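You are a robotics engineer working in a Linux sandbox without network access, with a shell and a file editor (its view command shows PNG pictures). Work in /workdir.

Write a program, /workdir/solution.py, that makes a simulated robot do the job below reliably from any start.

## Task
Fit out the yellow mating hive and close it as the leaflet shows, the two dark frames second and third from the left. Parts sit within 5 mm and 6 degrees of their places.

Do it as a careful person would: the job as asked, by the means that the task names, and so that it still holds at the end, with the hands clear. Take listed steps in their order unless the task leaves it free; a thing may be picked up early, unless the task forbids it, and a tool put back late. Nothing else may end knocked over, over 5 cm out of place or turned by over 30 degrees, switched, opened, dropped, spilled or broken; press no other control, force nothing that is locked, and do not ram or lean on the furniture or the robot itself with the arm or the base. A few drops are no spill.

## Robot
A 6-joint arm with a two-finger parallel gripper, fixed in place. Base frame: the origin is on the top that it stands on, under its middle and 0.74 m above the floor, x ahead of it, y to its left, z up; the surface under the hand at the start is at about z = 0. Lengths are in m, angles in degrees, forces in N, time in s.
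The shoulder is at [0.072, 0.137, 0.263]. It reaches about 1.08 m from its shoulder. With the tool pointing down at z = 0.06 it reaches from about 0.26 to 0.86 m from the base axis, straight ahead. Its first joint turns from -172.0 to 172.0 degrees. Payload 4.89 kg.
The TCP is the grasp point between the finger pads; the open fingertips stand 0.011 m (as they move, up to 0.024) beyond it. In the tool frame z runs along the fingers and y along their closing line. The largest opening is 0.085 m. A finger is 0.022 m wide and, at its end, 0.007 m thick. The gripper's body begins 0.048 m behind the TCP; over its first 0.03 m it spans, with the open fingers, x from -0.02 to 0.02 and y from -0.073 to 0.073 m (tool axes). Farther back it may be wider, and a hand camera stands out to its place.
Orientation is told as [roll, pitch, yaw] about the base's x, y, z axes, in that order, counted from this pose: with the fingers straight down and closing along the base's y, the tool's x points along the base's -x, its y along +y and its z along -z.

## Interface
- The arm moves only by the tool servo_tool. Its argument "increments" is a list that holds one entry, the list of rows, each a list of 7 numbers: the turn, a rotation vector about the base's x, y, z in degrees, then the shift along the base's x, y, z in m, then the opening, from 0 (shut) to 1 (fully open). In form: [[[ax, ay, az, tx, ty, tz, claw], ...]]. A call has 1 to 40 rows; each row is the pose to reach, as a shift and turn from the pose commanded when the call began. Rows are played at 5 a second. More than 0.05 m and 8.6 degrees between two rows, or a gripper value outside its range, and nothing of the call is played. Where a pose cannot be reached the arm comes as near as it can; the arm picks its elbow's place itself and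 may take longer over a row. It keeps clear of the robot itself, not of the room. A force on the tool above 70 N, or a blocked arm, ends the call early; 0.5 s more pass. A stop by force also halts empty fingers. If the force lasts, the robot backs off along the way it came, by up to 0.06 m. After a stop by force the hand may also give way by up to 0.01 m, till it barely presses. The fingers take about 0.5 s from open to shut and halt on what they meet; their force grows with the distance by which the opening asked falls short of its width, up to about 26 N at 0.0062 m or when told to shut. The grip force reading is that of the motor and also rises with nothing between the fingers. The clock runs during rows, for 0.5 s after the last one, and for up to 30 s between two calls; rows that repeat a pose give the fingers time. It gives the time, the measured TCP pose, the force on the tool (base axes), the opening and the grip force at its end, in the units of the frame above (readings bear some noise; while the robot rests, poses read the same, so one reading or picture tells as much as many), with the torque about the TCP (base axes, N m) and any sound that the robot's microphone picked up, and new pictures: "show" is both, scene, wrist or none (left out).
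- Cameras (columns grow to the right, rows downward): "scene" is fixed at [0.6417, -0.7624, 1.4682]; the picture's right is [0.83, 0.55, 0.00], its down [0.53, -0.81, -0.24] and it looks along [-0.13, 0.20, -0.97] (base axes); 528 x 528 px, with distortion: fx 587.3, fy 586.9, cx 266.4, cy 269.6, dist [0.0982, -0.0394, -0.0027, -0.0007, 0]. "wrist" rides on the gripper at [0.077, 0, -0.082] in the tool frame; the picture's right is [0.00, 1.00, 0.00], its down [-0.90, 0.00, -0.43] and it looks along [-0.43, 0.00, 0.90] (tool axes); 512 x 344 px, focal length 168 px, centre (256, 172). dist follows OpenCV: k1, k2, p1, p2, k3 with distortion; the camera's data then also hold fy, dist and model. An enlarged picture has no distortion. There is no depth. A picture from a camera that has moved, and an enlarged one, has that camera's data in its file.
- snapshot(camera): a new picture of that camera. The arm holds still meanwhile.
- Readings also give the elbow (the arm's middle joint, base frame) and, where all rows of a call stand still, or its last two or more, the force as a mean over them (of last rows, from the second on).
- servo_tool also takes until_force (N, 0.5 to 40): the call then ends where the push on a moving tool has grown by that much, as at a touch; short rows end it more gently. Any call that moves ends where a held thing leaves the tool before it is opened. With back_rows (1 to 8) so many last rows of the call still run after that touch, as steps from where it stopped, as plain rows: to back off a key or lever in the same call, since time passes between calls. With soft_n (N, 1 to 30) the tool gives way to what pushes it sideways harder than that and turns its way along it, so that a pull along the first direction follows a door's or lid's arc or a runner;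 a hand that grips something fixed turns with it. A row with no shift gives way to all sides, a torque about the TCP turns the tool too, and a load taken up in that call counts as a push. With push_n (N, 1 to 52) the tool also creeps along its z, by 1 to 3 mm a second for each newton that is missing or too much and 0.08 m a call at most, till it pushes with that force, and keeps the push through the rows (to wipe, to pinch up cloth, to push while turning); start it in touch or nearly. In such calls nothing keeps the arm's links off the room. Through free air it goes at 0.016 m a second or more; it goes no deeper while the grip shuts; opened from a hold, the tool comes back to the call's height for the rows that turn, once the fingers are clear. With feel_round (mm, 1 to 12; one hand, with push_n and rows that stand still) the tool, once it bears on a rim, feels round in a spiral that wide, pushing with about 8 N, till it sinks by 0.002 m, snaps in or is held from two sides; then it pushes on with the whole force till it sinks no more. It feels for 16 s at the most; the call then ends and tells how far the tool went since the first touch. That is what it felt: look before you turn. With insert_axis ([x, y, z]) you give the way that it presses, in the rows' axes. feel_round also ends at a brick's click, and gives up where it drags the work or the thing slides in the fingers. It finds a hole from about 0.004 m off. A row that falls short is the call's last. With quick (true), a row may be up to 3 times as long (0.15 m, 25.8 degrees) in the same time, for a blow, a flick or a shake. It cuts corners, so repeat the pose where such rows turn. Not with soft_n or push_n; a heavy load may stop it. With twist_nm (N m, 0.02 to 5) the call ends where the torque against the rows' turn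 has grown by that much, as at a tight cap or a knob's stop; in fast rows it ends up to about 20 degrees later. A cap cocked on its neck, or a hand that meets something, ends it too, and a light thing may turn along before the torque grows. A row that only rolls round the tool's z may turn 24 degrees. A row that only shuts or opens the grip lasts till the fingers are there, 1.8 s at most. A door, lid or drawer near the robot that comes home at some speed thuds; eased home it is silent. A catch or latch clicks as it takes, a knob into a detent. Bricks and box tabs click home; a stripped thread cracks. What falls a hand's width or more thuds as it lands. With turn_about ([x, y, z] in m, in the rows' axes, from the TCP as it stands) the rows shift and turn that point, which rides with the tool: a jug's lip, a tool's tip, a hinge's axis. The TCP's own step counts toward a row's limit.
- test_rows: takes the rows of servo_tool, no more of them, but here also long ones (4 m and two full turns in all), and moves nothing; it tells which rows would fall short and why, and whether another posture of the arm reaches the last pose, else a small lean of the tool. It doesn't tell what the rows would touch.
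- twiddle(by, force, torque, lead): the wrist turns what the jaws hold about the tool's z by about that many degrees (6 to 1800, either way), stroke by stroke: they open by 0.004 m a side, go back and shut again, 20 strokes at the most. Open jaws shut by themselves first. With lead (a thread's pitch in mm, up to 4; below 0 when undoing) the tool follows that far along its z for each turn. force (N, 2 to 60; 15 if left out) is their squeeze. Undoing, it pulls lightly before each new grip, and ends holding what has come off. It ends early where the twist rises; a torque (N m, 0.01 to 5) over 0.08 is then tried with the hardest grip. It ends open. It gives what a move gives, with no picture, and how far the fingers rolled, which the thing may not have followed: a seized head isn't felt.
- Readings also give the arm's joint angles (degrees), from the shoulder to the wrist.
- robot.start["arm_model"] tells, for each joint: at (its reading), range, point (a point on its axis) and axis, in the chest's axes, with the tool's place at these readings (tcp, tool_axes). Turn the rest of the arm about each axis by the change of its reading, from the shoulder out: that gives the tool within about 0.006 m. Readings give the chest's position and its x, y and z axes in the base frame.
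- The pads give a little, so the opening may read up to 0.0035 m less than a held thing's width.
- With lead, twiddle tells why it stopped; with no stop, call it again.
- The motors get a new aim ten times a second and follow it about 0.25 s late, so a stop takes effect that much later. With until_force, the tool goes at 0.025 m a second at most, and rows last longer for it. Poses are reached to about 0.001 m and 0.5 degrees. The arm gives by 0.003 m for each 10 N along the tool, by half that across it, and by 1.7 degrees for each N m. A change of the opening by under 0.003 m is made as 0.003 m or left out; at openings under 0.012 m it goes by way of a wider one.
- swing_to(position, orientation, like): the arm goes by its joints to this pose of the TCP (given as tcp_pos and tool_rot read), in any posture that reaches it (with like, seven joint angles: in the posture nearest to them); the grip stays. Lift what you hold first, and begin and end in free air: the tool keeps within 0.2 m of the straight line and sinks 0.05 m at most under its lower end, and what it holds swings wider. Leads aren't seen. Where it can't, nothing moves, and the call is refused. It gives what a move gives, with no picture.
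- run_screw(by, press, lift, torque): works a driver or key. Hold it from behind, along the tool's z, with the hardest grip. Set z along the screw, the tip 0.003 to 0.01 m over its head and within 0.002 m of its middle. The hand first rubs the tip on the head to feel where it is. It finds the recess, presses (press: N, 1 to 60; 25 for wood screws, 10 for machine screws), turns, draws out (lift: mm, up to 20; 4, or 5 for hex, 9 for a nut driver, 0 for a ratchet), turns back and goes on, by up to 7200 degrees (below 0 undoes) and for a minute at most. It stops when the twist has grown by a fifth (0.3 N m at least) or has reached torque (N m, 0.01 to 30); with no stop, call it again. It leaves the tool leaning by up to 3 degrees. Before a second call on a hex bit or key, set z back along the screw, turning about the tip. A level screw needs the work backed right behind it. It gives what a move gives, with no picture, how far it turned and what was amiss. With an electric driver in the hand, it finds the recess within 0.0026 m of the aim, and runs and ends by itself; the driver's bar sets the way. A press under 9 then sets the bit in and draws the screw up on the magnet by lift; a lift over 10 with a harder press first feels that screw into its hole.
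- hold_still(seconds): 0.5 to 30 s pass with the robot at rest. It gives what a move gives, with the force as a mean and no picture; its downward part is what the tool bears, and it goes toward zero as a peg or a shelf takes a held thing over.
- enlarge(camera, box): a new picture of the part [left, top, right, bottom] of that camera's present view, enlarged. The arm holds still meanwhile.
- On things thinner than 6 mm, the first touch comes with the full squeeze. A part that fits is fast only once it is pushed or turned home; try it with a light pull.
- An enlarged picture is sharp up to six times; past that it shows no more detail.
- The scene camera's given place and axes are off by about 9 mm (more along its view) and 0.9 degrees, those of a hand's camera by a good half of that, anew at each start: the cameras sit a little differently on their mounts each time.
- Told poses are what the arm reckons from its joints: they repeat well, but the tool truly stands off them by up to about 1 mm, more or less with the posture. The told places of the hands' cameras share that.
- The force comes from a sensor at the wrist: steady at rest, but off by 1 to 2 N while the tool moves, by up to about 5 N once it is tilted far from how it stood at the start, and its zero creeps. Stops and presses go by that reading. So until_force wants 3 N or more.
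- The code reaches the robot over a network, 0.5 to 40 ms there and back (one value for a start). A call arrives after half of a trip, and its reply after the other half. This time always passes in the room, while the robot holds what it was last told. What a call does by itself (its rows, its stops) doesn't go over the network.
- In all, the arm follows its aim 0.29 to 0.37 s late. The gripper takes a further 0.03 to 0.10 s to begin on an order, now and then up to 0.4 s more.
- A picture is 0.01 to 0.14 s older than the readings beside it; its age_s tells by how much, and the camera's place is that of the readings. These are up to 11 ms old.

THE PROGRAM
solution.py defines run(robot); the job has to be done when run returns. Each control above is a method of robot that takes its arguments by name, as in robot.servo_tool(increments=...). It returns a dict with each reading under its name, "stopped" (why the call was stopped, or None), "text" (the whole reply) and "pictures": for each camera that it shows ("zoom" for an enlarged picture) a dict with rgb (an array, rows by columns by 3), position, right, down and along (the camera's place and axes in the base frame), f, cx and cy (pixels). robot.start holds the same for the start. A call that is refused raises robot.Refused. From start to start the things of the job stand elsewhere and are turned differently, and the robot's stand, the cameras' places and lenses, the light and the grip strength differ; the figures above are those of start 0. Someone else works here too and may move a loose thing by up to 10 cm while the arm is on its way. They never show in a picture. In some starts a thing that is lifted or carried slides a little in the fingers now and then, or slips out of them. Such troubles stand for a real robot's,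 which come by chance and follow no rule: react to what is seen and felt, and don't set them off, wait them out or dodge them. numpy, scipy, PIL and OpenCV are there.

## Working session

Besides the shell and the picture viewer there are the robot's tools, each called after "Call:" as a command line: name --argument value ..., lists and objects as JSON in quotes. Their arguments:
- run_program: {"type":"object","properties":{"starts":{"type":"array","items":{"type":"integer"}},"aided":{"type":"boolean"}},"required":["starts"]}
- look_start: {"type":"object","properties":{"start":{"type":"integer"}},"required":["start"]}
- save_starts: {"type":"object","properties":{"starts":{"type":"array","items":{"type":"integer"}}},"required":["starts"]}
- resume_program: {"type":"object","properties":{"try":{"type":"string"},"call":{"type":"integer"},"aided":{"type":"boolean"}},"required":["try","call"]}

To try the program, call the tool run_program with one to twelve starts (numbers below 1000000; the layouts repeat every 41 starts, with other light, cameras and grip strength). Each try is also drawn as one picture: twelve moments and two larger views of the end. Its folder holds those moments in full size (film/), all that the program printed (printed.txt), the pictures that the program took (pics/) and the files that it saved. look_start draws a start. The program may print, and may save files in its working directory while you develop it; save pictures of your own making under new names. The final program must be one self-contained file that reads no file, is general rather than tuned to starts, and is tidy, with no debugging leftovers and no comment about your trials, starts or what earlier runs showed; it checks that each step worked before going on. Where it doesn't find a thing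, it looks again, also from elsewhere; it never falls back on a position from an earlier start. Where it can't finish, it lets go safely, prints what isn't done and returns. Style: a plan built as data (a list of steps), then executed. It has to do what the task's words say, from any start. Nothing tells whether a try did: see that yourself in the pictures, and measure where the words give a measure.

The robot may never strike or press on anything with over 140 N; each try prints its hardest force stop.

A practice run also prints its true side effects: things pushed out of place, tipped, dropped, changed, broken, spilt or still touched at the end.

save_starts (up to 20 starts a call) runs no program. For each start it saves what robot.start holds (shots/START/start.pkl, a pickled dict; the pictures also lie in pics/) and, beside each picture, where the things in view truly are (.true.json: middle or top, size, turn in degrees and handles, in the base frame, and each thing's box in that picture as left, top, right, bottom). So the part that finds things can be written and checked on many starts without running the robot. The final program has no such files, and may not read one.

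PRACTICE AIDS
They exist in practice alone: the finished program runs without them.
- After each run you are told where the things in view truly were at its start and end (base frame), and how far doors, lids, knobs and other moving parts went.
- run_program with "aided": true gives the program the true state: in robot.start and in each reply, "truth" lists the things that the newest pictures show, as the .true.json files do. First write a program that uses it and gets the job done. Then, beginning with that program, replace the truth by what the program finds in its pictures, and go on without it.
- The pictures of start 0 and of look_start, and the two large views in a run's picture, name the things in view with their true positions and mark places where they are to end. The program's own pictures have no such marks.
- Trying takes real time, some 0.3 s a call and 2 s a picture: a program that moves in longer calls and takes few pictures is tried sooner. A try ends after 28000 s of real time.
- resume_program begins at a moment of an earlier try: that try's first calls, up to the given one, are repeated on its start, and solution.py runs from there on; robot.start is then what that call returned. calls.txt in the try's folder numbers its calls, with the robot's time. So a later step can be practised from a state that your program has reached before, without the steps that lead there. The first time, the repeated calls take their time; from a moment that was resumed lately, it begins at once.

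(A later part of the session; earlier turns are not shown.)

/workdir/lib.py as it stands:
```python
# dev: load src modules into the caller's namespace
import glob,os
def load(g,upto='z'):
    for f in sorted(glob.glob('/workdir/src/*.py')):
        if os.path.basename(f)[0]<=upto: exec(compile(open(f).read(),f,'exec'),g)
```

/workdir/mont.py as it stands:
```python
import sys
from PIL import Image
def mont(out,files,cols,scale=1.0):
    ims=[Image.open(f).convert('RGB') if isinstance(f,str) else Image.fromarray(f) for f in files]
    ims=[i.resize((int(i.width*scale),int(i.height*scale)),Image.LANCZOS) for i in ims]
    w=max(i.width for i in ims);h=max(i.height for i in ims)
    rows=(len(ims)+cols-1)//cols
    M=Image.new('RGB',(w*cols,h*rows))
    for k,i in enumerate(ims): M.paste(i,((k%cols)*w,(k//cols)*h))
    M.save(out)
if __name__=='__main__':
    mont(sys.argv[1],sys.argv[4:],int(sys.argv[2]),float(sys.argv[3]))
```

```bash
cd /workdir && cat src/m_leaflet.py src/z_main.py; cat build.py exp/log.py; cat lg.sh lgn.sh ev.sh mk.sh
```

```text
# ---------------------------------------------------------------- the leaflet, which stands in the shoulder's sweep

def arm_space(bench):
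    """Capsules that the shoulder and the upper arm fill, as the arm turns and reaches for the parts."""
    parts = [thing.middle - HUB for thing in bench.loose() + [bench.hive]]
    leftmost = max(heading(part) - np.degrees(np.arcsin(SIDE_STEP / np.hypot(*part[:2]))) for part in parts)
    return ([limbs([base, 0, 90, 90, 90, 0])[0] for base in range(-60, 31, 5)]
            + [limbs([leftmost + 2, lift, 30, 90, 90, 0])[1] for lift in (50, 70)])


def arm_room(space, pose):
    """The clearance of a leaflet in this pose from that space."""
    corner = apply(pose, SHEET.wire[(SHEET.wire[:, 0] < 0) & (SHEET.wire[:, 2] > 0.18)])
    return min(capsule_gap(corner, *capsule) for capsule in space)


def roomier_stance(bench, space):
    """The nearest pose out of the arm's way that the leaflet can be carried to; failing that, the roomiest."""
    leaflet, room = bench.leaflet, Room(bench.bodies(bench.leaflet))
    least = min(0.005, room.gap_to(LEAFLET, leaflet.pose, table=False) - 0.001)

    def pose_at(x, y, yaw, share=1.0):
        return leaflet.pose @ shift(share * x, share * y) @ turn("z", share * yaw)

    def cost(option):
        return np.hypot(*option[:2]) + abs(option[2]) / 1000 - 15 * min(arm_room(space, pose_at(*option)), 0.012)

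    options = itertools.product(np.arange(-0.01, 0.13, 0.005), np.arange(-0.03, 0.101, 0.01), range(-24, 9, 4))
    for option in sorted(options, key=cost):
        if all(room.gap_to(LEAFLET, shift(z=lift) @ pose_at(*option, share), table=False) > least - slack
               for share, lift, slack in ((1, 0, 0), (0.25, 0.01, 0.003), (0.5, 0.01, 0.003), (0.75, 0.01, 0.003))):
            return pose_at(*option)
    return leaflet.pose


def carry_leaflet(bench, target):
    """Lift the leaflet a little by its top edge and stand it at the target."""
    arm, leaflet = bench.arm, bench.leaflet
    room = Room(bench.bodies(leaflet))
    usable = [grip for grip in leaflet.kind.grips
              if within_reach(bench, Room(bench.bodies()), backed_off(leaflet.pose @ grip.pose)[::4])
              and within_reach(bench, room, [target @ grip.pose, leaflet.pose @ grip.pose])]
    if not usable:
        raise Trouble("the leaflet is out of reach")
    grip = min(usable, key=lambda grip: slant_cost(leaflet.pose @ grip.pose) + abs(joints_for(leaflet.pose @ grip.pose)[5]) / 300)
    arm.opening = 0.04
    go_to(bench, backed_off(leaflet.pose @ grip.pose)[-1])
    arm.move(leaflet.pose @ grip.pose, 0.022, until_force=TOUCH)
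    arm.set_fingers(0)
    if holds(bench, grip.width):
        grip = grip._replace(pose=inverse(leaflet.pose) @ arm.pose)
        arm.move(shift(z=0.01) @ arm.pose, 0.02)
        arm.move(shift(z=0.01) @ target @ grip.pose, 0.02, until_force=TOUCH + 1)
        arm.move(shift(z=(target @ grip.pose - arm.pose)[2, 3]) @ arm.pose, 0.01)
        leaflet.pose = arm.pose @ inverse(grip.pose)
    arm.set_fingers(0.04)
    back_away(bench)
    locate(bench, leaflet)


def ease_past(bench, *bases):
    """Turn the arm's base slowly to these angles, if the shoulder cannot keep clear of the leaflet on the way."""
    if not Room(bench.bodies()).lets_turn(bench.arm.joints[0], bases[0]):
        print("The shoulder has to ease past the leaflet.")
        bench.travel(upright(bench.arm.joints))
        for base in bases:
            bench.arm.swing(np.linspace(bench.arm.joints, [base, *bench.arm.joints[1:]], 60), 0.04)
        locate(bench, bench.leaflet)


def make_room(bench):
    """Stand the leaflet back as little as lets the arm pass."""
    leaflet = bench.leaflet
    if leaflet.pose is None:
        return
    bench.leaflet_home, space = leaflet.pose, arm_space(bench)
    ease_past(bench, 45)
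    locate(bench, leaflet)
    for _ in range(3):
        present = arm_room(space, leaflet.pose)
        target = leaflet.pose if present > 0.005 else roomier_stance(bench, space)
        if arm_room(space, target) < present + 0.003:
            break
        carry_leaflet(bench, target)
    ease_past(bench, -60, 45)


def restore_leaflet(bench):
    for _ in range(3):
        if bench.leaflet_home is None:
            return
        distance, angle = bench.leaflet.error(bench.leaflet_home)
        if distance < 0.025 and angle < 18:
            return
        locate(bench, bench.leaflet)
        carry_leaflet(bench, bench.leaflet_home)


def stand_clear(bench):
    bench.arm.opening = FULL_OPENING
    bench.travel(upright(bench.arm.joints))


# ---------------------------------------------------------------- the plan

def hang(name, notch):
    return install, name, "hive", at(notch, 0, RIM_Z - KINDS[name].shape.solids[0][:, 2].min() / MM), [(0, 0, 100)], 4


# Each step: what it does, the function, and its arguments. A part's place is given in the frame of the
# thing that takes it, with the way there.
PLAN = [
    ("find the hive and its parts", survey),
    ("make room for the arm", make_room),
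    ("take stock", take_stock),
    ("put the entrance slide in its guides", install, "entrance slide", "hive", at(ENTRANCE_X, -63.6, FLOOR_Z),
     [(0, -10, 48), (0, -0.4, 42)], 14),
    ("stand the feeder at the right end", install, "feeder", "hive", at(FEEDER_X, 0, FLOOR_Z), [(0, 0, 118)]),
    ("put a candy block in the feeder's front half", install, "candy block", "feeder", at(0.5, -26, 4), [(0, 0, 115)], 6, -3.3),
    ("put a candy block in the feeder's back half", install, "candy block", "feeder", at(0.5, 26, 4), [(0, 0, 115)], 6, -3.3),
    ("see that the feeder has kept its place", inspect),
    ("hang the excluder beside the feeder", *hang("excluder", EXCLUDER_NOTCH)),
    ("hang a dark frame second from the left", *hang("dark frame", NOTCHES[1])),
    ("hang a dark frame third from the left", *hang("dark frame", NOTCHES[2])),
    ("hang a pale frame first from the left", *hang("pale frame", NOTCHES[0])),
    ("hang a pale frame fourth from the left", *hang("pale frame", NOTCHES[3])),
    ("hang a pale frame fifth from the left", *hang("pale frame", NOTCHES[4])),
    ("lay the crown board on, its big hole over the feeder", install, "crown board", "hive", at(0, 0, LEDGE_Z + 0.7), [(0, 0, 25)]),
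    ("put the cork in the big hole", install, "cork", "crown board", at(BIG_HOLE_X, 0, 2), [(0, 0, 18)]),
    ("hang the queen cage in the small hole", install, "queen cage", "crown board", at(SMALL_HOLE_X, 0, -36), [(0, 0, 54)]),
    ("put the roof on", install, "roof", "hive", at(0, 0, 98.5), [(0, 0, 50)]),
]
TIDY_UP = [
    ("put the leaflet back", restore_leaflet),
    ("take the hand clear", stand_clear),
]


def execute(bench, steps):
    """Take the steps in their order, up to one that fails."""
    for number, (_, action, *arguments) in enumerate(steps):
        try:
            action(bench, *arguments)
        except (Trouble, bench.robot.Refused) as trouble:
            print(f"Stopped: {trouble}. Not done: {'; '.join(step[0] for step in steps[number:])}.")
            return False
    return True


def run(robot):
    bench = Bench(robot)
    if all([execute(bench, PLAN)] + [execute(bench, [step]) for step in TIDY_UP]):
        print("The hive is fitted out and closed.")
# build.py [tail.py ...]: src modules (+ dev tails) -> solution.py
import glob,sys
txt=''.join(open(f).read() for f in sorted(glob.glob('/workdir/src/*.py')))
for f in sys.argv[1:]: txt+='\n\n'+open(f).read()
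open('/workdir/solution.py','w').write(txt); compile(txt,'solution.py','exec'); print(txt.count('\n'),'lines')
# ---- dev tail: logging
import pickle as _pk, time as _tm, traceback as _tb
_KN={'mating hive body':'hive','pale wax frame':'pale frame','dark comb frame':'dark frame','bee candy block':'candy block','entrance slide':'entrance slide','hive feeder':'feeder','queen excluder':'excluder','crown board':'crown board','queen cage':'queen cage','feed hole cork':'cork','hive roof':'roof','mating hive leaflet':'leaflet'}
class _D: n=0; t=0.0; truth={}; views=[]; states=[]; t0=_tm.time(); f=None; bench=None; gains=None; resume=None; stop=None; last=None; cap=4000
def _log(*a):
    print('%4d %5.0f %5.0f'%(_D.n,_D.t,_tm.time()-_D.t0),*a,file=_D.f,flush=True)
def _f(a,k=1,p=1): return '['+' '.join(('%.'+str(p)+'f')%(x*k) for x in np.ravel(a))+']'
def _note_truth(r):
    new={}
    for t in r.get('truth') or []:
        if t['name'] in _KN and 'centre' in t: new.setdefault(_KN[t['name']],[]).append(t)
    if r.get('pictures') or _D.n==0:
        for n,ts in new.items():
            old=[o for o in _D.truth.get(n,[]) if all(np.linalg.norm(np.subtract(o['centre'],t['centre']))>0.01 for t in ts)]
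            for t in ts:
                t['n']=_D.n; b=_D.bench
                if b and _D.truth.get(n) and not (b.load and b.load.name==n):
                    o=min(_D.truth[n],key=lambda o:np.linalg.norm(np.subtract(o['centre'],t['centre']))); d=np.subtract(t['centre'],o['centre'])
                    if np.linalg.norm(d)>0.004 and _D.last!=n: _log(' MOVED',n,_f(d,1e3,0),'yaw',o.get('yaw'),t.get('yaw'),'tilt',t.get('tilt'),'since',o['n'])
            _D.truth[n]=(ts+old)[:KINDS[n].count+(KINDS[n].count>1)]
def _err(thing,pose=None):
    pose=thing.pose if pose is None else pose
    ts=_D.truth.get(thing.name)
    if not ts or pose is None: return ''
    m=apply(pose,thing.shape.middle); t=min(ts,key=lambda t:np.linalg.norm(m-t['centre']))
    per=360/thing.kind.turns
    dy=(heading(pose[:3,0])-t.get('yaw',np.nan)+per/2)%per-per/2
    return 'err%s%s dyaw %.1f tilt %.1f/%.1f'%('' if t['n']>=_D.n-1 else '(old)',_f(m-t['centre'],1e3),dy if thing.kind.turns<3 else 0,angle_between(pose[:3,2],(0,0,1)),t.get('tilt',np.nan))
class _Robot:
    def __init__(s,r): s.r=r; s.start=r.start; s.Refused=r.Refused; _note_truth(r.start)
    def __getattr__(s,name):
        def call(**k):
            _D.n+=1
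            if _tm.time()-_D.t0>_D.cap: raise RuntimeError('dev time cap')
            r=getattr(s.r,name)(**k); _D.t=r.get('time',_D.t); _note_truth(r)
            if name=='servo_tool':
                rows=np.array(k['increments'][0]); g={a:b for a,b in k.items() if a!='increments'}
                odd=[l for l in r['text'].split('\n') if not l.startswith('stopped') and any(w in l.lower() for w in ('sound','heard','leant','short','left the','slid','thud','click'))]
                _log('   servo',len(rows),_f(rows[-1,3:6],1e3,0),g or '','z %.1f'%(r['tcp_pos'][2]*1e3),'F',_f(r['ft_force']),'w %.1f g %.0f'%(r['grip_width']*1e3,r['grasp_force']),'STOP '+str(r['stopped']) if r.get('stopped') else '',*odd)
            return r
        return call
def _wrap(name,after=None,before=None,owner=None):
    old=getattr(owner,name) if owner else globals()[name]
    def new(*a,**k):
        if before: before(*a,**k)
        t=_tm.time(); r=old(*a,**k)
        if after: after(r,_tm.time()-t,*a,**k)
        return r
    if owner: setattr(owner,name,new)
    else: globals()[name]=new
def _state(b):
    return dict(n=_D.n,things=[(t.name,t.pose,t.seat) for t in b.things],homes=[t.home for t in b.things],called=[b.things.index(t) for t in b.called],corr=b.camera.correction.copy(),gains=_D.gains,home=b.leaflet_home,opening=b.arm.opening,
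                load=b.things.index(b.load) if b.load else None,load_pose=b.load_pose,load_width=b.load_width,tool=b.arm.pose,joints=b.arm.joints,width=b.arm.width,focal=b.camera.focal)
def _pic(v,dt,b,*a,**k):
    v.id=len(_D.views)
    _D.views.append(dict(png=cv2.imencode('.png',v.rgb)[1],f=v.focal,centre=v.centre,mount=v.mount,state=_state(b),truth={n:list(t) for n,t in _D.truth.items()}))
    _log('  pic',v.id,'zoom %.1f'%(v.focal/b.camera.focal),'eye',_f(v.mount[:3,3],1e3,0))
_wrap('picture',_pic,owner=Bench)
_wrap('make_palette',lambda r,dt,g:setattr(_D,'gains',g))
_Q=[]
_wrap('judge',lambda r,dt,*a,**k:_Q.append(r.quality))
_wrap('recognise',lambda r,dt,b,t,views,*a,**k:_log(' recognise',t.name,[v.id for v in views],r,'q',_f(_Q[:1]+sorted(_Q[1:])[::-1][:3],1,2),_f(t.middle,1e3,0) if t.pose is not None else None,_err(t),'%.0fs'%dt),lambda *a,**k:_Q.clear())
_F=[]
_wrap('fit',lambda r,dt,*a,**k:_F.append(r.quality))
_wrap('study_load',lambda r,dt,b,views:_log(' load',b.load.name,[v.id for v in views],'q',_f(_F[:1]+sorted(_F[1:])[::-1][:1],1,2),'moved',_f(apply(b.load_pose,b.load.shape.middle)-apply(_D.lp,b.load.shape.middle),1e3),_f(rotation_between(_D.lp,b.load_pose)),_err(b.load,b.arm.pose@b.load_pose)),lambda b,v:(_F.clear(),setattr(_D,'lp',b.load_pose)))
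_wrap('calibrate',lambda r,dt,b,*v:_log(' calibrate',_f(b.camera.correction[:3],1e3),_f(np.degrees(b.camera.correction[3:]),1,2),_err(b.hive)))
def _tr(r,dt,b,t,spot):
    c,tr=r; sl=lambda T:angle_between(T[:3,2],(0,0,-1))
    _log(' transfer',c.name,'to',tr.spot.base and tr.spot.base.name,'final' if tr.spot.way is spot.way else 'REST','cost %.1f lean %d,%d width %.1f open %.1f rise %d drop %d'%(tr.cost,sl(c.pose@tr.grip.pose),sl(tr.spot.goal@tr.grip.pose),tr.grip.width*1e3,tr.opening*1e3,tr.rise*1e3,tr.drop*1e3),'grip',_f(tr.grip.pose[:3,3],1e3),'%.0fs'%dt)
_wrap('next_transfer',_tr)
_wrap('take',None,lambda b,t,*a:setattr(_D,'last',t.name))
for _n in ('take','set_down','line_up','let_go','recover','locate','carry_leaflet','look_hive_over'):
    _wrap(_n,None,lambda b,*a,_n=_n,**k:_log(' >',_n,getattr(a[0],'name','') if a else ''))
_wrap('sits_well',lambda r,dt,b,t,tol:_log(' sits_well',t.name,r,'q',_f(_Q[-1:],1,2),'off',_f(t.error(t.spot.goal)[0],1e3),'%.1f'%t.error(t.spot.goal)[1],_err(t)))
_ti=Trouble.__init__
Trouble.__init__=lambda s,*a:(_ti(s,*a),_log(' TROUBLE',*a) if 'does not stay' not in a[0] else None)[0]
def run(robot):
    _D.f=open('log.txt','w'); robot=_Robot(robot); first=0
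    if _D.resume:
        S=_pk.loads(_D.resume); robot.start=dict(robot.start,pictures=dict(wrist=dict(rgb=np.zeros((344,512,3)),f=S['focal']))); _D.n=S['n']; first=S['step']
    b=_D.bench=Bench(robot)
    if _D.resume:
        for t,(n,p,s) in zip(b.things,S['things']): t.pose,t.seat=p,s
        for t,h in zip(b.things,S['homes']): t.home=h
        for i,st in zip(S['called'],[s for s in PLAN if s[1].__name__=='install']): b.things[i].spot=Spot(b.first(st[3]),*st[4:]); b.called.append(b.things[i])
        b.redraw_hive()
        b.camera.correction=S['corr']; b.camera.palette=make_palette(S['gains']); b.leaflet_home=S['home']; b.arm.opening=S['opening']
    def marked(i,st):
        def act(b,*a):
            if _D.stop is not None and i>=_D.stop and i<len(PLAN): raise Trouble('dev stop')
            _D.states.append(dict(_state(b),step=i)); _log('STEP',i,st[0]); globals()[st[1].__name__](b,*a)
        return (st[0],act,*st[2:])
    try:
        done=execute(b,[marked(i,s) for i,s in enumerate(PLAN)][first:])
        if execute(b,[marked(i+len(PLAN),s) for i,s in enumerate(TIDY_UP)]) and done: print('ALL DONE')
    except Exception: print(_tb.format_exc()[-900:])
    finally:
        _pk.dump((_D.views,_D.states),open('log.pkl','wb')); print('calls',_D.n,'pics',len(_D.views),'robot s %.0f real s %.0f'%(_D.t,_tm.time()-_D.t0))
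# lg.sh RUN FROMSTEP TOSTEP : condensed log
awk -v a=$2 -v b=$3 '/ STEP /{s=$5} s>=a && s<=b' runs/$1/log.txt | grep -v -e '  pic ' -e ' > ' | grep -v -E 'servo [0-9]+ \[[^]]*\]  z [0-9.]+ F \[[^]]*\] w [0-9.]+ g 0 $' | sed -e 's/STOP stopped in row \([0-9]*\): the force on the tool changed.*got/TOUCH\1/' -e "s/{'until_force': \([0-9.]*\)}/u\1/" -e 's/  */ /g' | cut -c1-190
lgn () 
{ 
    awk -v a=$2 -v b=$3 '$1>=a && $1<=b' runs/$1/log.txt | grep -v -e '  pic ' -e ' > ' | grep -v -E 'servo [0-9]+ \[[^]]*\]  z' | sed -e 's/STOP stopped in row \([0-9]*\): the force on the tool changed.*got/TOUCH\1/' -e "s/{'until_force': \([0-9.]*\)}/u\1/" -e 's/  */ /g' | cut -c1-170
}
# ev.sh RUN...: the events of runs
for r in "$@"; do echo "== $r"; grep -E 'MOVED|TROUBLE|heard|leant|short|False|REST|left the|STOP [^s]|above 70|blocked' runs/$r/log.txt | sed -e 's/  */ /g' -e 's/STOP stopped in row \([0-9]*\): the force on the tool changed.*got/TOUCH\1/' -e 's/; the commanded pose is now the measured one//'| cut -c1-170 | head -${N:-14}; grep -E ' load ' runs/$r/log.txt | awk '{for(i=1;i<=NF;i++) if($i=="moved"){x=$(i+1);sub(/\[/,"",x);z=$(i+3);sub(/\]/,"",z); if(x*x+z*z>9) print}}' | sed 's/  */ /g' | cut -c1-170; done
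# mk.sh "starts a" "starts b": the mock on two cores
export OMP_NUM_THREADS=1 OPENBLAS_NUM_THREADS=1; M=${M:-mock.py}
(timeout 570 python $M $1 > tmp/m1.txt 2>&1 & timeout 570 python $M $2 > tmp/m2.txt 2>&1; wait); cut -c1-${W:-330} tmp/m1.txt tmp/m2.txt | tail -40
```

```bash
cd /workdir && bash lg.sh 028_start24 2 3 | head -90; cat mock.py; cat vw.py dv.py
```

```text
 22 68 214 STEP 2 take stock
 31 87 230 recognise hive [10, 11, 12, 13] True q [1.48] [612 40 61] err[0.1 0.6 1.6] dyaw 0.3 tilt 0.1/0.0 1s
 31 87 232 calibrate [1.5 -2.0 -5.4] [-0.55 0.11 0.09] err[0.1 0.6 1.5] dyaw 0.4 tilt 0.1/0.0
 38 103 244 recognise crown board [14, 15, 16] True q [1.19] [917 185 20] err[-0.1 1.0 1.0] dyaw 0.1 tilt 0.1/0.0 0s
 38 103 244 recognise parts board [14, 15, 16] True q [1.31] [828 245 27] 0s
 38 103 244 recognise feeder [14, 15, 16] True q [1.11] [689 241 56] err[-0.3 1.1 0.3] dyaw 0.3 tilt 0.2/0.0 0s
 38 103 245 recognise candy block [14, 15, 16] True q [1.31 1.31] [829 322 53] err[-0.1 1.4 -0.0] dyaw 1.0 tilt 0.0/0.0 0s
 38 103 245 recognise candy block [14, 15, 16] True q [1.04 1.04] [705 314 53] err[-0.7 0.8 -0.3] dyaw 1.0 tilt 0.0/0.0 0s
 38 103 245 recognise queen cage [14, 15, 16] True q [1.18 1.21] [780 400 38] err[0.2 0.9 0.6] dyaw 0.0 tilt 0.0/0.0 0s
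 38 103 245 recognise entrance slide [14, 15, 16] True q [1.16] [856 282 33] err[0.5 0.6 1.1] dyaw -1.2 tilt 0.9/3.0 0s
 38 103 245 recognise cork [14, 15, 16] True q [1.07 1.08] [832 406 18] err[0.1 2.1 -0.9] dyaw 0.0 tilt 0.0/0.0 0s
 44 114 254 recognise roof [17, 18, 19] True q [1.16 1.16] [445 -265 38] err[1.5 0.7 -0.7] dyaw -0.1 tilt 0.0/0.0 0s
 44 114 254 recognise excluder [17, 18, 19] True q [1.15 1.16] [323 -151 57] err[0.9 0.5 0.4] dyaw 0.1 tilt 0.0/0.0 0s
 44 114 257 recognise pale frame [17, 18, 19] True q [1.13 1.17 1.16 1.13] [353 -118 61] err[0.2 0.2 1.2] dyaw 0.3 tilt 0.0/0.0 2s
 44 114 259 recognise pale frame [17, 18, 19] True q [1.13 1.26 1.13 1.06] [262 -216 60] err[0.9 0.5 0.1] dyaw 0.2 tilt 0.1/0.0 2s
 44 114 262 recognise pale frame [17, 18, 19] True q [1.15 1.26 1.06 1.04] [415 -51 59] err[2.3 1.5 -0.6] dyaw 0.2 tilt 0.0/0.0 3s
 44 114 264 recognise dark frame [17, 18, 19] True q [1.47 1.59 1.59 1.48] [384 -84 60] err[1.2 0.6 -0.2] dyaw 0.3 tilt 0.2/0.0 2s
 44 114 266 recognise dark frame [17, 18, 19] True q [1.47 1.60 1.59 1.48] [293 -184 60] err[0.6 0.4 -0.1] dyaw 0.3 tilt 0.1/0.0 2s
 44 114 267 STEP 3 put the entrance slide in its guides
 51 140 287 recognise entrance slide [20, 21, 22] True q [1.15] [855 283 33] err[-0.5 1.7 0.6] dyaw -0.0 tilt 3.8/3.0 0s
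 51 140 287 transfer entrance slide to hive final cost 0.9 lean 13,9 width 15.0 open 39.0 rise 30 drop 0 grip [0.0 -21.3 61.5] 0s
 53 143 290 recognise entrance slide [23] True q [1.07] [854 282 33] err[-0.5 1.5 0.6] dyaw 0.2 tilt 3.7/3.0 0s
 54 147 293 servo 17 [-10 11 -63] u4.0 z 68.7 F [0.1 0.0 1.3] w 39.3 g 0 
 55 149 295 servo 3 [0 0 0] z 68.9 F [0.1 -0.1 1.7] w 16.0 g 42 
 56 151 297 servo 8 [0 0 30] u12 z 98.5 F [-0.6 0.0 -0.5] w 16.0 g 41 
 57 158 305 servo 30 [-176 -192 25] z 123.2 F [0.5 -0.5 -0.3] w 16.0 g 42 
 59 158 306 load entrance slide [24, 25] q [0.30 0.36] moved [-1.1 0.1 3.8] [0.0 -0.0 -0.0] err[-1.2 -0.9 -2.2] dyaw -0.4 tilt 0.1/4.0
 59 158 307 recognise hive [24, 25] True q [1.52] [612 39 61] err[-0.4 0.4 1.7] dyaw 0.3 tilt 0.1/0.0 0s
 60 162 310 servo 23 [-6 -9 -38] u4.0 z 112.4 F [0.7 -1.2 0.2] w 16.0 g 42 TOUCH13
 61 163 312 servo 5 [6 9 15] z 126.6 F [0.6 -0.3 -0.5] w 16.0 g 42 
 62 165 314 servo 4 [-1 -1 1] z 127.8 F [1.3 -0.3 -0.7] w 16.0 g 42 
 64 165 314 load entrance slide [26, 27] q [0.38 0.34] moved [-0.1 -0.1 0.3] [0.0 -0.0 -0.0] err[-0.6 0.0 -1.9] dyaw -0.4 tilt 0.3/4.0
 64 165 315 recognise hive [26, 27] True q [1.54] [612 39 61] err[-0.2 0.2 2.0] dyaw 0.3 tilt 0.0/0.0 0s
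 65 168 318 servo 22 [-6 -7 -42] u4.0 z 112.7 F [0.2 -1.2 0.0] w 16.0 g 42 TOUCH12
 66 170 320 servo 5 [6 8 15] z 128.4 F [0.1 -0.3 -1.0] w 16.0 g 41 
 67 171 321 servo 4 [0 -1 -1] z 127.2 F [0.5 -0.4 -1.0] w 16.0 g 42 
 69 171 322 load entrance slide [28, 29] q [0.37 0.33] moved [-0.2 -0.2 -0.1] [-0.0 -0.0 -0.0] err[-0.7 -0.0 -2.4] dyaw 0.2 tilt 0.2/4.0
 69 171 322 recognise hive [28, 29] True q [1.36] [612 39 61] err[-0.2 0.3 2.2] dyaw 0.4 tilt 0.0/0.0 0s
 70 175 326 servo 22 [-5 -7 -41] u4.0 z 114.3 F [1.4 0.5 0.9] w 16.0 g 42 TOUCH12
 71 176 328 servo 5 [5 8 14] z 127.8 F [1.1 -0.5 -0.9] w 16.0 g 42 
 72 178 329 servo 4 [-1 -2 0] z 127.6 F [0.9 0.5 0.1] w 16.0 g 41 
 74 178 330 load entrance slide [30, 31] q [0.35 0.32] moved [-0.1 0.3 0.3] [0.0 -0.0 -0.0] err[-0.7 0.1 -2.3] dyaw 0.2 tilt 0.3/4.0
 74 178 331 recognise hive [30, 31] True q [1.53] [612 39 61] err[-0.4 0.4 2.2] dyaw 0.3 tilt 0.0/0.0 0s
 75 182 335 servo 22 [-7 -9 -41] u4.0 z 111.3 F [1.4 0.9 -1.2] w 16.0 g 42 TOUCH13
 76 184 337 servo 5 [6 8 17] z 128.7 F [0.2 -0.5 -0.5] w 16.0 g 42 
 77 185 339 servo 4 [2 2 -1] z 128.3 F [0.9 -0.4 -0.9] w 16.0 g 42 
 79 185 339 load entrance slide [32, 33] q [0.37 0.34] moved [-0.2 -0.2 -0.0] [-0.0 -0.0 -0.0] err[-0.8 -0.0 -2.6] dyaw 0.2 tilt 0.3/4.0
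 79 185 340 recognise hive [32, 33] True q [1.52] [610 38 61] err[0.5 0.5 2.1] dyaw 0.1 tilt 0.0/0.0 0s
 80 189 343 servo 23 [-8 -10 -42] u4.0 z 111.4 F [1.4 1.5 0.0] w 16.0 g 41 TOUCH13
 81 190 345 servo 5 [5 8 17] z 128.9 F [1.0 -0.2 -0.2] w 16.0 g 42 
 82 192 347 servo 4 [1 -1 -1] z 127.9 F [0.8 1.0 -0.2] w 16.0 g 42 
 84 192 348 load entrance slide [34, 35] q [0.36 0.32] moved [0.0 0.1 0.2] [0.0 -0.1 -0.0] err[-0.9 0.5 -2.3] dyaw 0.2 tilt 0.3/4.0
 84 192 348 recognise hive [34, 35] True q [1.37] [610 38 61] err[0.4 0.6 2.1] dyaw 0.2 tilt 0.0/0.0 0s
 85 196 352 servo 22 [-4 -9 -42] u4.0 z 111.2 F [0.8 0.6 -0.2] w 16.0 g 42 TOUCH13
 86 197 354 servo 5 [5 8 17] z 128.2 F [0.2 0.3 -0.9] w 16.0 g 42 
 87 199 355 servo 4 [-2 1 0] z 128.1 F [0.4 0.2 -0.5] w 16.0 g 42 
 89 199 356 load entrance slide [36, 37] q [0.37 0.32] moved [-0.2 -0.0 -0.2] [0.0 -0.0 -0.0] err[-0.8 0.3 -2.9] dyaw 0.2 tilt 0.3/4.0
 89 199 357 recognise hive [36, 37] True q [1.44] [610 38 61] err[0.5 0.6 2.1] dyaw 0.2 tilt 0.1/0.0 0s
 90 202 360 servo 23 [-4 -6 -42] u4.0 z 114.2 F [0.2 -0.4 -0.2] w 16.0 g 42 TOUCH13
 91 204 362 servo 5 [5 8 14] z 127.8 F [0.4 0.2 -1.2] w 16.0 g 42 
 92 206 363 servo 4 [-3 -4 0] z 128.9 F [0.7 -0.2 -0.5] w 16.0 g 42 
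 94 206 364 load entrance slide [38, 39] q [0.37 0.32] moved [0.1 0.1 0.3] [-0.0 -0.1 -0.0] err[-0.7 0.3 -2.3] dyaw 0.2 tilt 0.3/3.0
 94 206 365 recognise hive [38, 39] True q [1.57] [610 37 61] err[0.4 0.4 2.1] dyaw 0.1 tilt 0.0/0.0 0s
 95 209 369 servo 24 [-7 -11 -42] u4.0 z 111.9 F [0.8 -0.3 0.5] w 16.0 g 42 TOUCH14
 96 211 371 servo 5 [5 8 17] z 128.2 F [1.0 0.1 -0.9] w 16.0 g 42 
 96 211 371 TROUBLE the entrance slide would not go into its place
# mock.py N...: the whole program on a kinematic stand-in, with sight replaced by the truth
from dv import *
import dv
G=dv.__dict__; import builtins; print=builtins.print
KNOWN={10:(302,313,46),13:(316,329,43),15:(287,359,41),24:(300,397,45),4:(310,320,44),22:(295,265,45)}
class Mock:
    class Refused(Exception): pass
    def __init__(s,st): s.start=st; s.q=np.delete(st['joint angles'],2); s.T=Arm(s).pose; s.w=0.085; s.t=0; s.hold=0; s.n=0; s.pics=0; s.top=0; s.bench=None
    def reply(s):
        return {'tcp_pos':s.T[:3,3].copy(),'tool_rot':Rotation.from_matrix((s.T@DOWN)[:3,:3]).as_euler('xyz',degrees=True),'grip_width':s.w,'joint angles':np.insert(s.q,2,0),'stopped':None,'text':'','ft_force':np.zeros(3),'torque':np.zeros(3)}
    def servo_tool(s,increments,**g):
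        R=np.array(increments[0]); assert 1<=len(R)<=40; T0=s.T; s.n+=1
        for r in R:
            T=T0.copy(); T[:3,:3]=Rotation.from_rotvec(r[:3],degrees=True).as_matrix()@T0[:3,:3]; T[:3,3]+=r[3:6]
            assert np.linalg.norm((T-s.T)[:3,3])<=0.05 and np.linalg.norm(rotation_between(s.T,T))<=8.6,'row too long'
            q=joints_for(T)
            if q is None: print('[unreachable row]',end='')
            elif s.q[4]>0:
                if np.abs(q-s.q).max()>25: print('[jump %.0f]'%np.abs(q-s.q).max(),end='')
                s.q=q
            s.T=T; s.t+=0.2
            b=s.bench
            if b and b.load: s.top=max(s.top,apply(T@b.load_pose,b.load.shape.corners)[:,2].min())
        s.w=max(R[-1,6]*0.085,s.hold if R[-1,6]==0 else 0); s.t+=0.5
        return s.reply()
    def swing_to(s,position,orientation,like): s.q=np.delete(like,2); s.T=tool_pose(s.q); return s.reply()
    def snapshot(s,**k):
        E=s.T@CAMERA_IN_TOOL; s.pics+=1; p=dict(rgb=np.zeros((344,512,3),np.uint8),f=168,cx=256,cy=172,position=E[:3,3],right=E[:3,0],down=E[:3,1],along=E[:3,2])
        return dict(pictures=dict(wrist=p,zoom=p))
    enlarge=snapshot
O={k:G[k] for k in('set_down','take','let_go','next_transfer','carry_leaflet')}
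def play(s,change=None,steps=None):
    tb=truth_bench(s); rb=Mock(pickle.load(open(f'shots/{s}/start.pkl','rb'))); b=rb.bench=Bench(rb); t0=time.time()
    for n,T in pickle.load(open('tmp/furn.pkl','rb'))[s].items(): tb.first(n).pose=shift(*T[:2,3])@turn('z',heading(T[:3,0]))
    rack=tb.first('frame rack'); ex=tb.first('excluder').pose; H=[t.middle for t in tb.known() if t.name in HANGING]
    rack.pose=shift(*np.mean(H,0)[:2])@turn('z',heading(ex[:3,0]))
    if apply(inverse(rack.pose),tb.first('roof').middle)[1]>0: rack.pose=rack.pose@turn('z',180)
    TR={t:u.pose for t,u in zip(b.things,tb.things)}
    if change: change(b,TR)
    def rec(bench,thing,views,*a,**k):
        if TR[thing] is None or not views: return False
        bench.settle(thing,TR[thing]); return True
    def take(bench,thing,tr): rb.hold=tr.grip.width; rb.top=0; O['take'](bench,thing,tr)
    def let_go(bench):
        th=bench.load; O['let_go'](bench); TR[th]=th.pose
        if rb.top>0.2: print('[high %.0f]'%(rb.top*1e3),end='')
    def sd(bench,tr):
        th=bench.load; O['set_down'](bench,tr); TR[th]=th.pose
    def nt(bench,thing,spot):
        t=time.time(); c,tr=O['next_transfer'](bench,thing,spot); sl=lambda T:angle_between(T[:3,2],(0,0,-1))
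        if tr.drop or tr.cost>3 or tr.spot.way is not spot.way or time.time()-t>8: print('%s%s %.1f(%d,%d,o%d%s)%s'%(c.name[:3],'' if tr.spot.way is spot.way else '*' if tr.spot.base else '#',tr.cost,sl(c.pose@tr.grip.pose),sl(tr.spot.goal@tr.grip.pose),(tr.opening-tr.grip.width)*500+.5,',d%d'%(tr.drop*1e3) if tr.drop else '','%.0fs'%(time.time()-t) if time.time()-t>8 else ''),end=' ',flush=True)
        return c,tr
    def cl(bench,target):
        rb.hold=0.003; T=bench.leaflet.pose; TR[bench.leaflet]=target; d=inverse(T)@target; print('L(%.0f,%.0f,%.0f)'%(*d[:2,3]*1e3,heading(d[:3,0])),end=' '); O['carry_leaflet'](bench,target)
    G.update(set_down=sd,print=lambda *a,**k:print(*[str(x)[:70] for x in a],end='|'),recognise=rec,take=take,let_go=let_go,next_transfer=nt,carry_leaflet=cl,study_load=lambda *a:0,calibrate=lambda *a:0,find_rack=lambda bench,v:rec(bench,bench.first('frame rack'),[1]),
             judge=lambda bench,thing,pose,*a,**k:Match(nearest_twin(thing,TR[thing],pose),1.0))
    Camera.balance=lambda *a:0
    print(s,end=': ',flush=True)
    ok=execute(b,PLAN if steps is None else steps(b,TR)); ok2=execute(b,TIDY_UP)
    print('OK' if ok and ok2 else 'FAIL','robot %.0fs calls %d pics %d cpu %.0fs'%(rb.t,rb.n,rb.pics,time.time()-t0),flush=True)
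if __name__=='__main__':
    for s in map(int,sys.argv[1:]): play(s)
# vw.py RUN id id ... : contact sheet of logged pictures (id with 'o' suffix: overlay of believed poses)
from dv import *
ims=[]
for a in sys.argv[2:]:
    b,V=replay(sys.argv[1],[int(a.rstrip('o'))]); v=V[0]
    im=v.rgb.copy()
    if a.endswith('o'):
        B=b.bodies()+([(b.load.shape,b.arm.pose@b.load_pose)] if b.load else []); im=cv2.resize(overlay(v,B,2),tuple(v.size),interpolation=cv2.INTER_AREA)
    im=cv2.resize(im,(512,344)); cv2.putText(im,a,(4,16),0,0.55,(255,0,255),2); ims.append(im)
sheet(ims,3 if len(ims)!=4 else 2)
# dev helpers on top of src
import lib,pickle,glob,json,time,sys; lib.load(globals())
from mont import mont
np.set_printoptions(precision=3,suppress=True,linewidth=160)
NAMES={'mating hive body':HIVE,'pale wax frame':PALE_FRAME,'dark comb frame':DARK_FRAME,'bee candy block':CANDY,'entrance slide':SLIDE,'hive feeder':FEEDER,'queen excluder':EXCLUDER,'crown board':CROWN,'queen cage':CAGE,'feed hole cork':CORK,'hive roof':ROOF,'mating hive leaflet':LEAFLET}
def tpose(t):
    sh=NAMES[t['name']]
    return shift(*t['centre'])@turn('z',t['yaw'])@turn('x',t['tilt'] if 'slide' in t['name'] else 0)@shift(*-sh.middle)
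def tool(l):
    T=shift(*l['tcp']); T[:3,:3]=Rotation.from_euler('xyz',l['rot'],degrees=True).as_matrix()@np.diag([-1.,1,-1]); return T
def getviews(s,cam):
    L=pickle.load(open(f'runs/007_start{s}/log.pkl','rb'))
    V=[]
    for l in L[2:]:
        v=View(l['pic'],cam,[(hand(l['width']),tool(l))]); v.tag=l['tag']; v.truth=l['truth']; V.append(v)
    cam.balance(V[:3])
    tr=[t for t in L[0]['truth'] if t['name'] in NAMES]
    for l in L[1:]:
        for n in NAMES:
            a=[t for t in l['truth'] if t['name']==n]
            if len(a)>sum(t['name']==n for t in tr): tr=[t for t in tr if t['name']!=n]+a
    return V,tr
def overlay(v,bodies,k=2,crop=None):
    im=cv2.resize(v.rgb,None,fx=k,fy=k,interpolation=cv2.INTER_CUBIC)
    for i,(sh,T) in enumerate(bodies):
        P=visible_edges(v,sh,T,[b for j,b in enumerate(bodies) if j!=i])[0]
        for q in v.project(apply(T,P)): cv2.circle(im,tuple(np.round(((q+0.5)*k-0.5)*8).astype(int)),7,(0,255,255),-1,cv2.LINE_AA,3)
    return im
def labels(v,bodies,st=2):
    U,W=np.meshgrid(np.arange(0,v.size[0],st),np.arange(0,v.size[1],st)); px=np.column_stack([U.ravel(),W.ravel()])
    rays=unit(np.column_stack([(px-v.centre)/v.focal,np.ones(len(px))]))@v.pose[:3,:3].T; o=v.pose[:3,3]
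    best=np.full(len(px),np.inf); lab=np.full(len(px),-1); who=np.full(len(px),-1); up=np.zeros(len(px))
    for i,(sh,T) in enumerate(list(bodies)+v.foreground):
        near=np.where(np.linalg.norm(np.cross(rays,apply(T,sh.middle)-o),axis=1)<sh.radius)[0]
        for a in range(0,len(near),5000):
            n=near[a:a+5000]; r,f=sh.cast(apply(inverse(T),o),rays[n]@T[:3,:3]); ok=r<best[n]
            best[n[ok]]=r[ok]; lab[n[ok]]=sh.colours[f[ok]]; who[n[ok]]=i; up[n[ok]]=sh.planes[f[ok],:3]@T[2,:3]
    G=o+rays*(-o[2]/np.minimum(rays[:,2],-1e-6))[:,None]
    return lab.reshape(U.shape),who.reshape(U.shape),up.reshape(U.shape),G.reshape(*U.shape,3),v.rgb[::st,::st]
import re
def survey(s,run='011'):
    L,tr=pickle.load(open(f'runs/{run}_start{s}/log.pkl','rb')); cam=Camera(L[0]["pic"])
    V=[View(l['pic'],cam,[(hand(0.085),l['tool']),(STAND,np.eye(4)),(UPPER_LIMB,arm_frames(l['q'])[1])]) for l in L]; cam.balance(V)
    return V,[t for t in tr if t['name'] in NAMES],L
KN={'mating hive body':'hive','pale wax frame':'pale frame','dark comb frame':'dark frame','bee candy block':'candy block','entrance slide':'entrance slide','hive feeder':'feeder','queen excluder':'excluder','crown board':'crown board','queen cage':'queen cage','feed hole cork':'cork','hive roof':'roof','mating hive leaflet':'leaflet'}
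def truth_bench(s):
    st=pickle.load(open(f'shots/{s}/start.pkl','rb'))
    class Rb: start=st
    b=Bench(Rb()); T=json.load(open(glob.glob(f'shots/{s}/pics/*scene.true.json')[0])); T=T if isinstance(T,list) else T['things']
    for t in T:
        if t['name'] in KN:
            th=[x for x in b.things if x.name==KN[t['name']] and x.pose is None][0]; th.pose=tpose(t)
    ex=b.first('excluder').pose; b.first('frame rack').pose=shift(*ex[:2,3])@turn('z',heading(ex[:3,0]))@shift(0.0225)
    # board: guess from the parts that stand on it
    on=[x.middle[:2] for x in b.things if x.name in('feeder','candy block','queen cage','crown board')]
    a=45 if s not in(0,8) else 0
    b.first('parts board').pose=shift(*(np.mean(on,0)+[0.02,0]))@turn('z',a); b.first('parts board').shape=Shape([box("dark", (-149, 149), (-159.6, 159.6), (0, 8))])
    return b
_runs={}
def runlog(run):
    if run not in _runs: _runs[run]=pickle.load(open(f'runs/{run}/log.pkl','rb'))
    return _runs[run]
def bench_of(S):
    class Rb: start=dict(pictures=dict(wrist=dict(rgb=np.zeros((344,512,3)),f=S['focal'])),grip_width=S['width'],tcp_pos=[0,0,0],tool_rot=[0,0,0],**{'joint angles':np.insert(S['joints'],2,0)})
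    b=Bench(Rb()); b.arm.pose=S['tool']; b.arm.opening=S['opening']
    for n,p,s in S['things']:
        t=[t for t in b.things if t.name==n and not hasattr(t,'_set')][0]; t._set=1; t.pose,t.seat=p,s
    b.hive.looks=joined([(HIVE,np.eye(4))]+[(t.shape,t.seat) for t in b.things if t.seat is not None])
    b.camera.correction=S['corr'].copy()
    for t,h in zip(b.things,S.get('homes',[])): t.home=h
    for i,st in zip(S.get('called',[]),[s for s in PLAN if s[1].__name__=='install']): b.things[i].spot=Spot(b.first(st[3]),*st[4:]); b.called.append(b.things[i])
    if S['gains'] is not None: b.camera.palette=make_palette(S['gains'])
    b.load=None if S['load'] is None else b.things[S['load']]; b.load_pose,b.load_width=S['load_pose'],S['load_width']; b.leaflet_home=S['home']
    return b
def replay(run,ids):
    """bench at the last of these pictures, and the views"""
    L=runlog(run)[0]; b=bench_of(L[ids[-1]]['state']); V=[]
    for i in ids:
        l=L[i]; S=l['state']; fg=[(hand(S['opening'] if S['load'] is None else max(S['width'],0)),S['tool'])]
        if S['load'] is not None: fg.append((KINDS[S['things'][S['load']][0]].shape,S['tool']@S['load_pose']))
        m=l['mount']; v=View(dict(rgb=cv2.imdecode(l['png'],1),f=l['f'],cx=l['centre'][0]+.5,cy=l['centre'][1]+.5,position=m[:3,3],right=m[:3,0],down=m[:3,1],along=m[:3,2]),b.camera,fg+[(STAND,np.eye(4)),(UPPER_LIMB,arm_frames(S['joints'])[1])])
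        v.truth=l['truth']; v.id=i; V.append(v)
    return b,V
def sheet(ims,cols=3,out='tmp/a.png'):
    ims=list(ims); ims+=[np.zeros_like(ims[0])]*(-len(ims)%cols)
    cv2.imwrite(out,np.vstack([np.hstack(ims[i:i+cols]) for i in range(0,len(ims),cols)])[:,:,::-1])
```

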